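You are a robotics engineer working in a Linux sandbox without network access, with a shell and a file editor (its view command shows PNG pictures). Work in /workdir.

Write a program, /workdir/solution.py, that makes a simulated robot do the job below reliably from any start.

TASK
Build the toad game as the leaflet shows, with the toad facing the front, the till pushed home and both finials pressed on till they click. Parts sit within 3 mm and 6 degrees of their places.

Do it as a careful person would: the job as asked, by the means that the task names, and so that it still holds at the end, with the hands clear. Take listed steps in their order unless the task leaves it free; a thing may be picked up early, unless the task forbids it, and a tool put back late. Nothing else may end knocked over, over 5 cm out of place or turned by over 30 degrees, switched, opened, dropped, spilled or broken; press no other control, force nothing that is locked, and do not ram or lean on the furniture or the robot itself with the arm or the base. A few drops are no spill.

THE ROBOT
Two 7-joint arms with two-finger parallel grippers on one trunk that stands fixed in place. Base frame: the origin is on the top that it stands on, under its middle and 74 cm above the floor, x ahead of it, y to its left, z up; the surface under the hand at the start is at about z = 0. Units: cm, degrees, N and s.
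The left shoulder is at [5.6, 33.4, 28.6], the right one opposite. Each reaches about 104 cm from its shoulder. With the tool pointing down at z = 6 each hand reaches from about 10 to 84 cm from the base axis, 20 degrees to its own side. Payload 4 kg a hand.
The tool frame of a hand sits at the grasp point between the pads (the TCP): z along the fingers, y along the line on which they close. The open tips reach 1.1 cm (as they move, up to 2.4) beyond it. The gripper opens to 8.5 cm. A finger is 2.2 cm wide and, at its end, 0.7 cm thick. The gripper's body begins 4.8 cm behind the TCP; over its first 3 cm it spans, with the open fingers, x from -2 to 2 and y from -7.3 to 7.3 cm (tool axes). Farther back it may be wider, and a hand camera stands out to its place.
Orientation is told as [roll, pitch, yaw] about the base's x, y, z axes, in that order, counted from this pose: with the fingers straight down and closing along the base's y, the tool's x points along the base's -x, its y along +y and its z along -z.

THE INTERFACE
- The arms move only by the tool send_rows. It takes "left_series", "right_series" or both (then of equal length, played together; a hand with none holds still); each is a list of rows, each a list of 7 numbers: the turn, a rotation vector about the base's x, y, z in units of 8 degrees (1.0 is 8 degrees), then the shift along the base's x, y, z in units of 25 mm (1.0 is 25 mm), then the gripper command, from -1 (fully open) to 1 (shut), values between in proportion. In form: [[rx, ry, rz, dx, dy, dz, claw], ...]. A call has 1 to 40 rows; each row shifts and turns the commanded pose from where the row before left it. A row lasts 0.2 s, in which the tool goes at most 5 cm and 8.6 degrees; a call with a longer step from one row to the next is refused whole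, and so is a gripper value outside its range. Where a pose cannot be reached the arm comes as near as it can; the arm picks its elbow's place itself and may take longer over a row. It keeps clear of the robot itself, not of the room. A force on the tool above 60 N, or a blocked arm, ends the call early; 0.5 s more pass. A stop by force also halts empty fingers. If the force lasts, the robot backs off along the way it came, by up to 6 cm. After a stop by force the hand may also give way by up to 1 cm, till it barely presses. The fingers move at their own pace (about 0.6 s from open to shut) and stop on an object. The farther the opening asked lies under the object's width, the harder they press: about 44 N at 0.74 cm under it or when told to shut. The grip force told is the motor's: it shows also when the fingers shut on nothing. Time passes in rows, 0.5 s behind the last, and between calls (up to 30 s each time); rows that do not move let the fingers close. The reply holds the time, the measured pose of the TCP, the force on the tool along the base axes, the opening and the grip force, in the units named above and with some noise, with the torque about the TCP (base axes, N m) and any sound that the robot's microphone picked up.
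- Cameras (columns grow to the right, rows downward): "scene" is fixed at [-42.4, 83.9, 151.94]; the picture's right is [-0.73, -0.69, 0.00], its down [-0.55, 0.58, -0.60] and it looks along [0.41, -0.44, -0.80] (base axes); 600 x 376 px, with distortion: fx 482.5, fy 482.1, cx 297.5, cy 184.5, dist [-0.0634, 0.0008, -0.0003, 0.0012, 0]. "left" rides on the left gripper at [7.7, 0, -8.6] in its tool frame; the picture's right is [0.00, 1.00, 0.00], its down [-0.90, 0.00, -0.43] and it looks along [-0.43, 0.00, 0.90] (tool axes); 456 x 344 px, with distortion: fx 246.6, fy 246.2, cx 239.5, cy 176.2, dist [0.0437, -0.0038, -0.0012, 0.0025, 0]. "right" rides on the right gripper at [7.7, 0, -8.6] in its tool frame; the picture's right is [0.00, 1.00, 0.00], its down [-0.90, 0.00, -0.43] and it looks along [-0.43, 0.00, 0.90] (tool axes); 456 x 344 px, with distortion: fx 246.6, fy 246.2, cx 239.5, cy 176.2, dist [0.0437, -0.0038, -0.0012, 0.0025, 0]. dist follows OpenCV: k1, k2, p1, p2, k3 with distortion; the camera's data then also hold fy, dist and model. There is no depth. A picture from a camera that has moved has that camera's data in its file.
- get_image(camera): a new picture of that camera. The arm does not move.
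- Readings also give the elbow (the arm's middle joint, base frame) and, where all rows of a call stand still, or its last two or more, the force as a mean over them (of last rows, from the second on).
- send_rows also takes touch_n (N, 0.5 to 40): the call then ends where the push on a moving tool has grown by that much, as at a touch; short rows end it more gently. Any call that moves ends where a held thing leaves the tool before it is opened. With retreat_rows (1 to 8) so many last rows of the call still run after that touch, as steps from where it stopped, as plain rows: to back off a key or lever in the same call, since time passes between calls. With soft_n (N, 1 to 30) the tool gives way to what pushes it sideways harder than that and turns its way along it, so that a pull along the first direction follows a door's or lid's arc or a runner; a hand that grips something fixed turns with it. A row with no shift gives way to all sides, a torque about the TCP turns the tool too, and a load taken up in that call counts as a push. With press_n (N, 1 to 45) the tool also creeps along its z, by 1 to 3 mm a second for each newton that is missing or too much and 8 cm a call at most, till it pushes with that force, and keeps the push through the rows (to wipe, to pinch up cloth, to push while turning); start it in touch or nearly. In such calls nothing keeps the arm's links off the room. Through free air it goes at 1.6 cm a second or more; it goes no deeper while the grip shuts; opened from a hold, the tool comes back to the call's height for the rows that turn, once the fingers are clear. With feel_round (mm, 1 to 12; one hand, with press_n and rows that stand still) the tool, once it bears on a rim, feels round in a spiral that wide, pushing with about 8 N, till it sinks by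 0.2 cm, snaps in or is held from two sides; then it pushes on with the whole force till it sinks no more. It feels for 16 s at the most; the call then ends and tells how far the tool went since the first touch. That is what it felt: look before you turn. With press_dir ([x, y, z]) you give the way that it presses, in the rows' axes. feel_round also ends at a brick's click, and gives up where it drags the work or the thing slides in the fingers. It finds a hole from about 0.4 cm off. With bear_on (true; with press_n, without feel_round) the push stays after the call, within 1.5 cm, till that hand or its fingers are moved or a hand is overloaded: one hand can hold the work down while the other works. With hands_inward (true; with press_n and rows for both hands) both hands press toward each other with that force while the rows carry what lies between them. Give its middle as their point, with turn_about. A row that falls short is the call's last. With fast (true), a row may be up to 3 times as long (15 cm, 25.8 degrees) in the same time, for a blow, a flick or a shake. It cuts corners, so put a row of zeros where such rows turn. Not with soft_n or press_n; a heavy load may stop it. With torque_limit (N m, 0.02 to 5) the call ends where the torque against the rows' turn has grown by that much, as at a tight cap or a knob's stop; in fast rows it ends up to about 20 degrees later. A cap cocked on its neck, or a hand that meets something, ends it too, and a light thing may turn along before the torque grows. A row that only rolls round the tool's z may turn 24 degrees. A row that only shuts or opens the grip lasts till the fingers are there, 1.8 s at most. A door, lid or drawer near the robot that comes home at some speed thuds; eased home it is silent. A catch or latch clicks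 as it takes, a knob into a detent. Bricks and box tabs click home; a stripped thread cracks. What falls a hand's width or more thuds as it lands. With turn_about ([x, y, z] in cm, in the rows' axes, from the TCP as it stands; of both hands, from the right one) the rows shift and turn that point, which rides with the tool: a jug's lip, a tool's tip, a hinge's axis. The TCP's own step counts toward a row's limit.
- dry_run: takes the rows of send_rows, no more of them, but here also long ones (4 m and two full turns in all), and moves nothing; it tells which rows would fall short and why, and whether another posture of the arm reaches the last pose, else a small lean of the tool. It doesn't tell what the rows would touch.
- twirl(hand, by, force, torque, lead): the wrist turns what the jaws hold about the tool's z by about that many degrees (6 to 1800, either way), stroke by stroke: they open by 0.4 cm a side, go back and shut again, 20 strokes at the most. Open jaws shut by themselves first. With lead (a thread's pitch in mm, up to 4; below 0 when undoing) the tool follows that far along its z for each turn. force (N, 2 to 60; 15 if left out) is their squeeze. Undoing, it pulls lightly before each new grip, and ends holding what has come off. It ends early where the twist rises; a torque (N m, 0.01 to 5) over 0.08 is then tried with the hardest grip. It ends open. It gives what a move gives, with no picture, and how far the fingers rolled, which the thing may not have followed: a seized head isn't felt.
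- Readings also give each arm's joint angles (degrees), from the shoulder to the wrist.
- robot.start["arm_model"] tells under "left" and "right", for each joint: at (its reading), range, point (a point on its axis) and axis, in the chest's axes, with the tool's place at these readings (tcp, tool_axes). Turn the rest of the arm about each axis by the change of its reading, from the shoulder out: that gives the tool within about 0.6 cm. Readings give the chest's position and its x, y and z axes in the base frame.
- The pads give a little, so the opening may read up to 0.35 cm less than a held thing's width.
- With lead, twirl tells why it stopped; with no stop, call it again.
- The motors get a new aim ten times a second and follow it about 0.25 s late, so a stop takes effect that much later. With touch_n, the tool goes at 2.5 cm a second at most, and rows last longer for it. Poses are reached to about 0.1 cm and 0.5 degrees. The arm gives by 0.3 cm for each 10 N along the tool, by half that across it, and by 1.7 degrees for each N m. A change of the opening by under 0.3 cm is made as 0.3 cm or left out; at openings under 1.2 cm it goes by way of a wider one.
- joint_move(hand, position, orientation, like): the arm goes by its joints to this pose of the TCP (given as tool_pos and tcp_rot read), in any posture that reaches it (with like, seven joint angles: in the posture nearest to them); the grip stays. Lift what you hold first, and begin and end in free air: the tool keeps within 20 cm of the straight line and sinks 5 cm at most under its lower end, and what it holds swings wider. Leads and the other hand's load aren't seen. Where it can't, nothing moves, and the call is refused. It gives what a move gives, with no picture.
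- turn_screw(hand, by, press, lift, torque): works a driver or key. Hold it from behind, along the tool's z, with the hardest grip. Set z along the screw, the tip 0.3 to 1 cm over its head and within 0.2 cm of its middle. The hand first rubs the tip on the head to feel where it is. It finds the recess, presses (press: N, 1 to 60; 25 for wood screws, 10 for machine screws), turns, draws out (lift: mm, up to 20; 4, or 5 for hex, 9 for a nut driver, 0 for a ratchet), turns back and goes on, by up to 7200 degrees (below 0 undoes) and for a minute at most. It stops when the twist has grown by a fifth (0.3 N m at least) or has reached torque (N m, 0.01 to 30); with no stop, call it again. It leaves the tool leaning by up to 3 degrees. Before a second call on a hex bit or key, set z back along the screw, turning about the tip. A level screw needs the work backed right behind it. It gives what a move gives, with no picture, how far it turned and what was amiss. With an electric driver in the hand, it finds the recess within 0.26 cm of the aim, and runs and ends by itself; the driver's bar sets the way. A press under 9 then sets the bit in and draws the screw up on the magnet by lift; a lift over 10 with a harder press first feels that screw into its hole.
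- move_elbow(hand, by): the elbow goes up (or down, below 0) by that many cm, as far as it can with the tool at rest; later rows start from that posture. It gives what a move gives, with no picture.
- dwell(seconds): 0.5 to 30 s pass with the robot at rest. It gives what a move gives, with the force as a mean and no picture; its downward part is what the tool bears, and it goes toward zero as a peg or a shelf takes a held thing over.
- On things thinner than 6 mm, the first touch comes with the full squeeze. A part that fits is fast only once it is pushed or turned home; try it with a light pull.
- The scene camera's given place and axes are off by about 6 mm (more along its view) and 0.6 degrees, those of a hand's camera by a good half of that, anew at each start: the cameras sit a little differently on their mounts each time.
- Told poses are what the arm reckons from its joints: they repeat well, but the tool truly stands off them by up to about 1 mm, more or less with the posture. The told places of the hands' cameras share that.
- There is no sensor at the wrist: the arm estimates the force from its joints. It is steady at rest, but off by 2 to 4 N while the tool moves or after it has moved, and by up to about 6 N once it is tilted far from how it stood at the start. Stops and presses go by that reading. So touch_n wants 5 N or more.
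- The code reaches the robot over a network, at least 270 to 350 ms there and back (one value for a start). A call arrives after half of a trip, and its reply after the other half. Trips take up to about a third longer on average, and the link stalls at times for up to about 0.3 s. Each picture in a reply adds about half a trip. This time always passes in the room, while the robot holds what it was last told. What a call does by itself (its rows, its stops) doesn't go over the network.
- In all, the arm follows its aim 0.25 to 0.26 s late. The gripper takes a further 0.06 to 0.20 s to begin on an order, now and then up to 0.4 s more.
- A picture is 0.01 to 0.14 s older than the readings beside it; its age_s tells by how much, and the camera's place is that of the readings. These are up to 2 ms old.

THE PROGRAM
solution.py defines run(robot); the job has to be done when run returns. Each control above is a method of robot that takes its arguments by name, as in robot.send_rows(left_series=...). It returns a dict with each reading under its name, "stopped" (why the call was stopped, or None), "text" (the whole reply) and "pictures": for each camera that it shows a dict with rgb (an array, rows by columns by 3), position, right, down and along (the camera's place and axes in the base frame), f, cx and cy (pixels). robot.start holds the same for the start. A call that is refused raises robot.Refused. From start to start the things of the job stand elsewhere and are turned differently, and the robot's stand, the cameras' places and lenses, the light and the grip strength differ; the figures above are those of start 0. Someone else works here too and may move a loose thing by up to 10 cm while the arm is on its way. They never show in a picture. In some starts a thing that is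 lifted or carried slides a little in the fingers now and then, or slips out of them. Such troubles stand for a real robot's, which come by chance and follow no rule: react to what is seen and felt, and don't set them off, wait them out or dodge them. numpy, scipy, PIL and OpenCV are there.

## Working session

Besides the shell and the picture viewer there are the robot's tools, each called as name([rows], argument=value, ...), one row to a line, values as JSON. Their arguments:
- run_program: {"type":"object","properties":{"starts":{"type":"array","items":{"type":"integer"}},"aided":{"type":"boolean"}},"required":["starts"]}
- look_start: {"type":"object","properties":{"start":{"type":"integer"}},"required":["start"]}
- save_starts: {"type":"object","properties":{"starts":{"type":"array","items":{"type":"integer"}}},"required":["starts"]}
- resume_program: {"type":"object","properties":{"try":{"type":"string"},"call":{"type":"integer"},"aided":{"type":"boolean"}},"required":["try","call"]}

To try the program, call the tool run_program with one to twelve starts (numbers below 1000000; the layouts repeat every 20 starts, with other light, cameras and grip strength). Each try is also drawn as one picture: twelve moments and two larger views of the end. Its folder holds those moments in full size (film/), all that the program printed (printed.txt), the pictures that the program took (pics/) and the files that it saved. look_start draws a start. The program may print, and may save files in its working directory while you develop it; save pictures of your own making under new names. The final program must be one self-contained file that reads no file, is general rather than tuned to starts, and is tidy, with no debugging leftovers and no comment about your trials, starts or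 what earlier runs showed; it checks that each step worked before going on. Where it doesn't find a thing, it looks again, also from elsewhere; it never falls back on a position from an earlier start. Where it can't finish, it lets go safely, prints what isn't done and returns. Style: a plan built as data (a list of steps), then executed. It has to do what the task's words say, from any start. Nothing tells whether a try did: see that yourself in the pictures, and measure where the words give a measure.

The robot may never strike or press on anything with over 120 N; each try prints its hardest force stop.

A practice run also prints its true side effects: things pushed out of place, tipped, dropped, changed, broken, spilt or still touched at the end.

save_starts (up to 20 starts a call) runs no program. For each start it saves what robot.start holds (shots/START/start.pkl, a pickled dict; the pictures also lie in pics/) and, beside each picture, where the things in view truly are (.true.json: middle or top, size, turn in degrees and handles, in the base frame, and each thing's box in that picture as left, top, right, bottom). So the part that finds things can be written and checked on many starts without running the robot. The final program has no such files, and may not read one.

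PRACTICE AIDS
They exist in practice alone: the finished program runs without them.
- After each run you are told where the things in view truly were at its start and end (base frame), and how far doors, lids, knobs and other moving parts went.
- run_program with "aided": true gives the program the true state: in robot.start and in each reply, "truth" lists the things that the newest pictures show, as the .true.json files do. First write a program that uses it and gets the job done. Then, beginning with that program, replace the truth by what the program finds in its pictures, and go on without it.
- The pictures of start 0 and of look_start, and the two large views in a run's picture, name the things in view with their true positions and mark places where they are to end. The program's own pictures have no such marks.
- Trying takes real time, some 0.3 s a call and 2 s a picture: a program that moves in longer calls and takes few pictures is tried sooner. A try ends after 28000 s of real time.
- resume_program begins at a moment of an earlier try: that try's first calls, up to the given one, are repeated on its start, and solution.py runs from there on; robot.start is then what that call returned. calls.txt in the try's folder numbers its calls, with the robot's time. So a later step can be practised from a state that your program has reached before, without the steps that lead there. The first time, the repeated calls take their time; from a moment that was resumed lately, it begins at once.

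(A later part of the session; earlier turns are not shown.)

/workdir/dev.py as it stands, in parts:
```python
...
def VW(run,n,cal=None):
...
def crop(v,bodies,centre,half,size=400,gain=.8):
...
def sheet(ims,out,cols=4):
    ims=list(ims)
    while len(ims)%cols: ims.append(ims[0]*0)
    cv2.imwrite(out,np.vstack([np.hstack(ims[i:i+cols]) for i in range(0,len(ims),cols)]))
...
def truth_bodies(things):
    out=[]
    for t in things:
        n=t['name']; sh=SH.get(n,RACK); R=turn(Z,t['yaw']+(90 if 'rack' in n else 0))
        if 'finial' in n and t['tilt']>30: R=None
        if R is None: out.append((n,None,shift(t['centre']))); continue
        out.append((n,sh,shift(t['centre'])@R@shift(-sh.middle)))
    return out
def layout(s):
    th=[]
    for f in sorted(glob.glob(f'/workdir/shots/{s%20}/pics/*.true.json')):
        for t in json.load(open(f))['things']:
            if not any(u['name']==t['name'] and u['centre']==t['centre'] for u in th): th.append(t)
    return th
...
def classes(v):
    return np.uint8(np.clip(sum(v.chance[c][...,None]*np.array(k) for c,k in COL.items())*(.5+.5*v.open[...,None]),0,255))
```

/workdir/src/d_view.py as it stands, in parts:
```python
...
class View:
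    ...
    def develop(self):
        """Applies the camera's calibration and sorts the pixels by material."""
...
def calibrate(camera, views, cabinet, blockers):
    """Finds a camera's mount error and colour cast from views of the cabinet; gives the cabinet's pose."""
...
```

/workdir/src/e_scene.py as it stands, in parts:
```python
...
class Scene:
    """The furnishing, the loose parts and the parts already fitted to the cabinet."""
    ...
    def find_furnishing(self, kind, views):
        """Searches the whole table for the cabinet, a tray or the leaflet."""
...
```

View /workdir/start0/pics/000_scene.png

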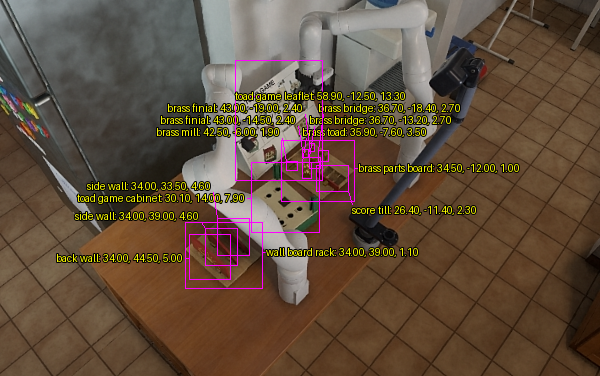

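```bash
cd /workdir; sed -i 's/    c=\[t for t in tr if th.kind.name in t\[.name.\].replace(.toad game.,..).replace(.wall board.,..)\]; t=min/    c=[t for t in tr if th.kind.name in t["name"].replace("toad game","").replace("wall board","")] or [dict(centre=[0,0,0],yaw=0,tilt=0)]; t=min/' t3.py; time python t3.py 6,9,12 1
```

```text
cabinet [376.23   0.45   1.71]
board [407.79   0.67   1.26]
rack [206.34   0.54   0.96]
leaflet [1.23311e+03 6.60000e-01 7.20000e-01]
[ 26.8 -22.1   0.8] [('till', 0, 15.34, 0.29, 1.76), ('side wall', 0, -20.83, -0.77, 1.53), ('back wall', 0, -33.58, -0.84, 1.3)]
[ 37.9 -16.9   0.8] [('toad', 0, 32.91, 0.66, 2.92), ('mill', 0, 27.14, 0.82, 2.86), ('finial', 101, 21.16, 0.97, 2.94)]
[ 44.1 -17.5   0.8] [('mill', 0, 27.49, 0.78, 2.7), ('finial', 101, 21.05, 0.93, 2.82), ('bridge', 0, 18.47, 0.7, 2.55)]
[ 36.8 -27.3   0.8] [('bridge', 0, 17.06, 0.72, 2.86), ('bridge', 90, 13.24, 0.52, 2.85), ('finial', 101, 14.52, 0.69, 2.85)]
[ 43.3 -30.4   0.8] [('finial', 0, 12.12, 0.66, 2.64), ('finial', 101, 8.15, 0.36, 2.86), ('bridge', 0, 0.65, 0.03, 2.84)]
[ 43.7 -26.    0.8] [('finial', 0, 11.41, 0.66, 2.65), ('finial', 101, 7.34, 0.33, 2.81), ('bridge', 0, 0.75, 0.03, 2.75)]
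[ 38.5 -24.3   0.8] [('bridge', 0, 8.83, 0.4, 2.93), ('bridge', 90, 2.99, 0.21, 1.56)]
[ 25.4 -21.7   0.8] [('bridge', 0, -4.61, -0.38, 1.12), ('bridge', 90, -7.39, -0.59, 1.26)]
[34.3 29.   0.8] [('back wall', 0, 101.43, 0.61, 1.57), ('side wall', 0, 48.73, 0.79, 1.39), ('till', 0, 18.51, 0.43, 1.65)]
[34.3 29.   0.8] [('side wall', 0, 48.73, 0.79, 1.39), ('till', 0, 18.51, 0.43, 1.65), ('side wall', 90, -60.76, -0.33, 1.94)]
[32.  23.3  0.8] [('side wall', 0, 24.73, 0.41, 1.91), ('till', 0, 5.76, 0.13, 2.17), ('side wall', 90, -24.16, -1.0, 0.26)]
start 6 [1.6 0.5 3.3 2.1]
   toad       d [ 0.01 -0.11 -0.02] yaw   -96.5 true -95.0 tilt 0.1 0 0.42 [0.66 2.94]
   mill       d [-0.02 -0.06 -0.02] yaw    84.2 true -95.0 tilt 0.1 45 0.65 [0.77 2.71]
   bridge     d [ 0.01 -0.08 -0.01] yaw     5.9 true -175.0 tilt 0.1 0 0.8 [0.7  2.88]
   finial     d [-0.09 -0.06  0.02] yaw     1.4 true -95.0 tilt 0.1 0 0.85 [0.67 2.67]
   finial     d [-0.04 -0.08  0.02] yaw    -3.1 true -95.0 tilt 0.0 0 0.83 [0.66 2.65]
   back wall  d [-0.09  0.03 -0.07] yaw     0.0 true 0.0 tilt 0.3 0 0.87 [0.63 1.58]
   side wall  d [-0.06 -0.05 -0.04] yaw     0.4 true 0.0 tilt 0.1 0 0.95 [0.79 1.32]
   side wall  d [-0.04 -0.02 -0.04] yaw     0.1 true 0.0 tilt 0.2 0 1.02 [0.44 1.92]
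[np.float64(0.72), np.float64(0.77)]
   cabinet    d [-0.05 -0.07  0.  ] yaw   177.6 true 178.0 tilt 0.0 0
   board      d [ 0.17 -0.11 -0.08] yaw    84.5 true -95.0 tilt 0.2 0
   rack       d [-0.11  0.06 -0.06] yaw     0.1 true -90.0 tilt 0.1 0
   leaflet    d [ 0.19  0.07 -0.05] yaw   -90.5 true -91.0 tilt 0.1 0
[np.float32(1.0758591), None]
cabinet [609.58   0.67   1.91]
board [363.     0.7    1.06]
rack [211.71   0.56   0.97]
leaflet [1.16357e+03 6.00000e-01 8.20000e-01]
[ 20.7 -22.3   0.8] [('till', 0, 11.88, 0.21, 1.98), ('side wall', 0, -15.72, -0.71, 1.11), ('back wall', 0, -27.75, -0.81, 1.07)]
[ 31.4 -15.8   0.8] [('toad', 0, 27.53, 0.57, 2.89), ('mill', 0, 25.12, 0.77, 2.87), ('bridge', 0, 19.64, 0.82, 2.71)]
[ 31.9 -28.9   0.8] [('bridge', 0, 14.46, 0.57, 2.85), ('finial', 101, 10.71, 0.52, 2.86), ('finial', 0, 8.86, 0.53, 2.78)]
[ 37.8 -26.3   0.8] [('finial', 101, 14.46, 0.7, 2.73), ('finial', 0, 10.55, 0.61, 2.52), ('bridge', 0, 6.71, 0.26, 2.59)]
[ 38.1 -15.9   0.8] [('finial', 101, 11.85, 0.58, 2.77), ('mill', 0, 11.8, 0.34, 2.66), ('bridge', 0, 9.07, 0.35, 2.56)]
[ 37.6 -30.8   0.8] [('bridge', 0, 2.09, 0.08, 2.63), ('mill', 0, 1.49, 0.04, 2.69), ('bridge', 90, -1.36, -0.05, 2.45)]
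[ 33.4 -23.    0.8] [('bridge', 0, 17.24, 0.71, 2.67), ('mill', 0, 9.92, 0.31, 2.74), ('bridge', 90, 0.79, 0.03, 2.63)]
[ 19.2 -22.    0.8] [('mill', 0, -5.32, -0.42, 1.07)]
[29.1 35.3  0.8] [('back wall', 0, 111.09, 0.66, 1.6), ('side wall', 0, 70.08, 0.73, 1.58), ('till', 0, 30.22, 0.49, 1.95)]
[29.1 29.1  0.8] [('side wall', 0, 52.73, 0.89, 1.35), ('till', 0, 18.45, 0.43, 1.67), ('side wall', 90, -49.82, -0.27, 1.97)]
[28.9 23.5  0.8] [('side wall', 0, 37.59, 0.62, 1.92), ('till', 0, 13.67, 0.33, 2.19), ('side wall', 90, -92.11, -0.46, 2.17)]
start 9 [1.1 0.5 4.1 2.5]
   toad       d [-0.08 -0.01 -0.02] yaw   -85.5 true -90.0 tilt 0.0 0 0.4 [0.56 2.87]
   bridge     d [-0.01 -0.05 -0.  ] yaw    -0.5 true 0.0 tilt 0.1 0 0.71 [0.57 2.82]
   finial     d [ 0.03 -0.02 -0.18] yaw   -67.6 true -159.0 tilt 99.2 101 0.58 [0.69 2.71]
   finial     d [ 0.26 10.47 -0.07] yaw     9.3 true -159.0 tilt 98.2 101 0.4 [0.58 2.85]
   bridge     d [-0.05 -0.03  0.  ] yaw   109.3 true 108.0 tilt 0.1 0 0.74 [0.72 2.67]
   back wall  d [-0.1   0.1  -0.06] yaw     0.1 true 0.0 tilt 0.5 0 0.9 [0.66 1.59]
   side wall  d [-0.08  0.08 -0.02] yaw     0.1 true 0.0 tilt 0.2 0 0.99 [0.86 1.33]
   side wall  d [-0.11  0.08 -0.02] yaw    -0.0 true 0.0 tilt 0.1 0 0.87 [0.63 1.91]
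[np.float64(0.83), np.float64(0.84)]
   cabinet    d [-0.02 -0.02  0.  ] yaw     4.6 true 5.0 tilt 0.0 0
   board      d [-0.03 -0.02 -0.08] yaw    90.0 true -90.0 tilt 0.1 0
   rack       d [-0.17  0.12 -0.06] yaw     0.2 true -90.0 tilt 0.3 0
   leaflet    d [ 0.21  0.18 -0.04] yaw   -88.9 true -89.0 tilt 0.3 0
[np.float32(0.8528925), None]
cabinet [341.59   0.65   1.13]
board [429.72   0.86   1.02]
rack [269.92   0.64   1.07]
leaflet [1.18304e+03 6.20000e-01 8.10000e-01]
[ 21.  -26.3   0.8] [('till', 0, 12.78, 0.23, 1.78), ('side wall', 0, -17.22, -0.73, 0.96), ('back wall', 0, -30.09, -0.82, 0.9)]
[ 32.  -21.4   0.8] [('toad', 0, 37.84, 0.77, 2.89), ('mill', 0, 28.42, 0.88, 2.68), ('toad', 90, 27.61, 0.44, 2.79)]
[ 38.3 -22.1   0.8] [('mill', 0, 30.42, 0.89, 2.6), ('finial', 101, 21.56, 0.97, 2.76), ('bridge', 0, 20.22, 0.77, 2.44)]
[ 31.3 -34.1   0.8] [('bridge', 0, 19.89, 0.77, 2.96), ('finial', 101, 15.15, 0.71, 2.79), ('finial', 0, 10.33, 0.61, 2.91)]
[ 38.8 -32.3   0.8] [('finial', 101, 17.6, 0.85, 2.72), ('finial', 0, 11.02, 0.62, 2.54), ('bridge', 0, 5.22, 0.2, 2.56)]
[ 37.6 -27.    0.8] [('finial', 101, 17.42, 0.82, 2.7), ('finial', 0, 12.71, 0.75, 2.52), ('bridge', 0, 9.5, 0.4, 2.61)]
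[ 32.7 -28.8   0.8] [('bridge', 0, 11.37, 0.5, 2.93), ('bridge', 90, -2.62, -0.1, 2.71)]
[29.  24.1  0.8] [('back wall', 0, 92.5, 0.58, 1.43), ('side wall', 0, 42.16, 0.67, 1.35), ('till', 0, 14.59, 0.36, 1.72)]
[29.  24.1  0.8] [('side wall', 0, 42.16, 0.67, 1.35), ('till', 0, 14.59, 0.36, 1.72), ('side wall', 90, -79.98, -0.42, 2.1)]
[29.4 18.3  0.8] [('till', 0, 7.5, 0.16, 2.26), ('side wall', 0, 27.51, 0.42, 2.07), ('side wall', 90, -94.66, -0.49, 2.11)]
start 12 [1.4 0.4 3.1 1.9]
   toad       d [ 0.04  0.04 -0.01] yaw   -95.3 true -96.0 tilt 0.1 0 0.44 [0.76 2.87]
   mill       d [ 0.03  0.02 -0.  ] yaw    84.9 true -96.0 tilt 0.0 45 0.61 [0.89 2.61]
   bridge     d [ 0.05  0.03 -0.  ] yaw    -5.9 true -6.0 tilt 0.1 0 0.87 [0.78 2.9 ]
   finial     d [-0.01  0.01 -0.03] yaw   164.0 true -11.0 tilt 97.8 101 0.64 [0.87 2.77]
   finial     d [-0.02  0.02  0.09] yaw   -98.0 true 132.0 tilt 102.7 101 0.7 [0.82 2.71]
   bridge     d [-0.04 -0.    0.  ] yaw    -5.0 true -6.0 tilt 0.1 0 0.68 [0.49 2.93]
   back wall  d [ 0.07  0.18 -0.08] yaw    -0.1 true 0.0 tilt 0.3 0 0.97 [0.61 1.43]
   side wall  d [ 0.06  0.11 -0.03] yaw    -0.1 true 0.0 tilt 0.2 0 0.91 [0.65 1.35]
   side wall  d [ 0.08  0.12 -0.02] yaw     0.1 true 0.0 tilt 0.4 0 0.96 [0.41 2.09]
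[np.float64(0.84), np.float64(0.82)]
   cabinet    d [-0.03  0.08  0.  ] yaw   -91.9 true -92.0 tilt 0.0 0
   board      d [ 0.16  0.   -0.07] yaw    84.4 true -96.0 tilt 0.2 0
   rack       d [29.03 24.22  1.06] yaw     0.0 true 0 tilt 0.3 0
   leaflet    d [ 0.3   0.   -0.04] yaw   -92.2 true -92.0 tilt 0.3 0
[np.float32(1.0411009), None]
real	0m25.457s
user	0m26.762s
sys	0m0.424s
```

View /workdir/tmp/a.png

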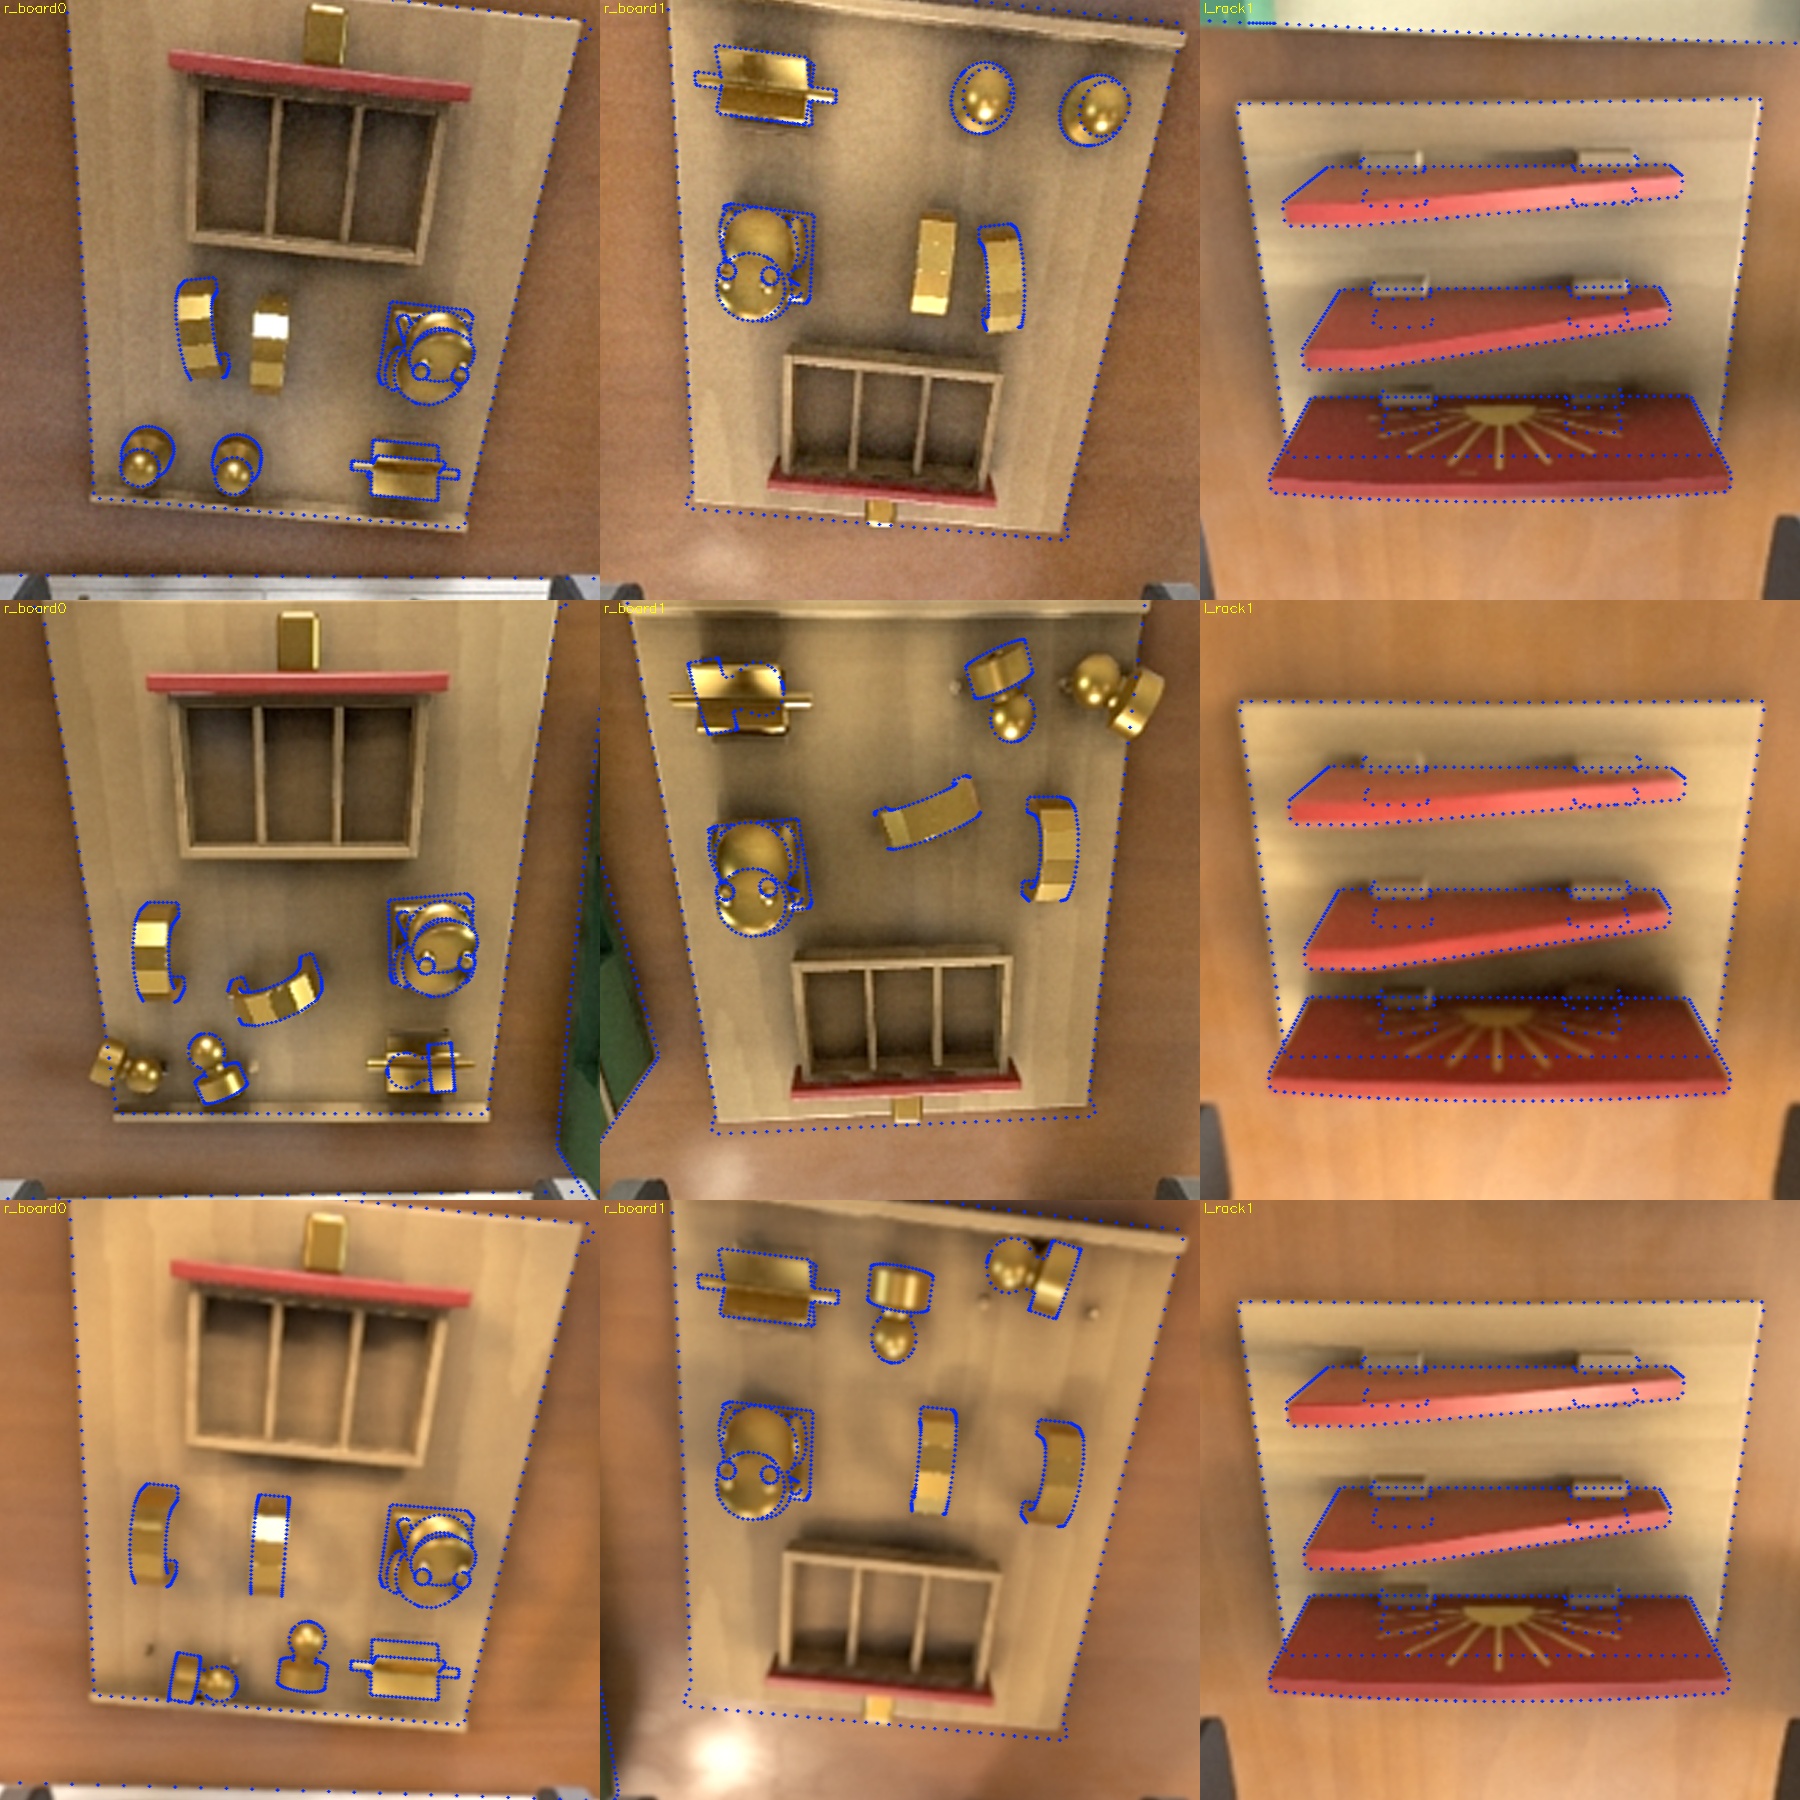

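```bash
cd /workdir; cat > t4.py <<'E'
from dev import *
import dev; dev.DEBUG=False
ims=[]
os.makedirs('tmp/cache',exist_ok=True)
for s in (6,9,12):
    run=f'runs/006_start{s}'; tr=layout(s); sc=Scene()
    V={n[:-4].split('/')[-1]:None for n in glob.glob(run+'/[lr]_*.pkl')}; V={n:VW(run,n) for n in V}
    over=[V['l_over'],V['r_over']]
    sc.find_furnishing(FURNISHING[0],over)
    for side in 'lr':
        T,f=calibrate(V[side+'_over'].camera,[V[f'{side}_{n}'] for n in ('over','cal1','cal2')],sc.cabinet,[]); sc.furnishing['cabinet'].pose=T
    for v in V.values(): v.develop()
    pickle.dump({k:(V[k+'_over'].camera.error,V[k+'_over'].camera.cream) for k in 'lr'},open(f'tmp/cache/cal{s}.pkl','wb'))
    tb=truth_bodies(tr); till=[(sh,T) for n,sh,T in tb if 'till' in n]; B=[t for t in tr if 'parts board' in t['name']][0]['centre']
    for n in ('r_over','r_board0','r_board1'):
        v=V[n]; ims.append(crop(v,till,B,13,450)); r=v.rgb; v.rgb=classes(v)[...,::-1].copy(); ims.append(crop(v,[],B,13,450,1)); v.rgb=r
sheet(ims[2:6]+ims[8:12]+ims[14:18],'tmp/a.png',4)
E
python t4.py
```

```text
(no output)
```

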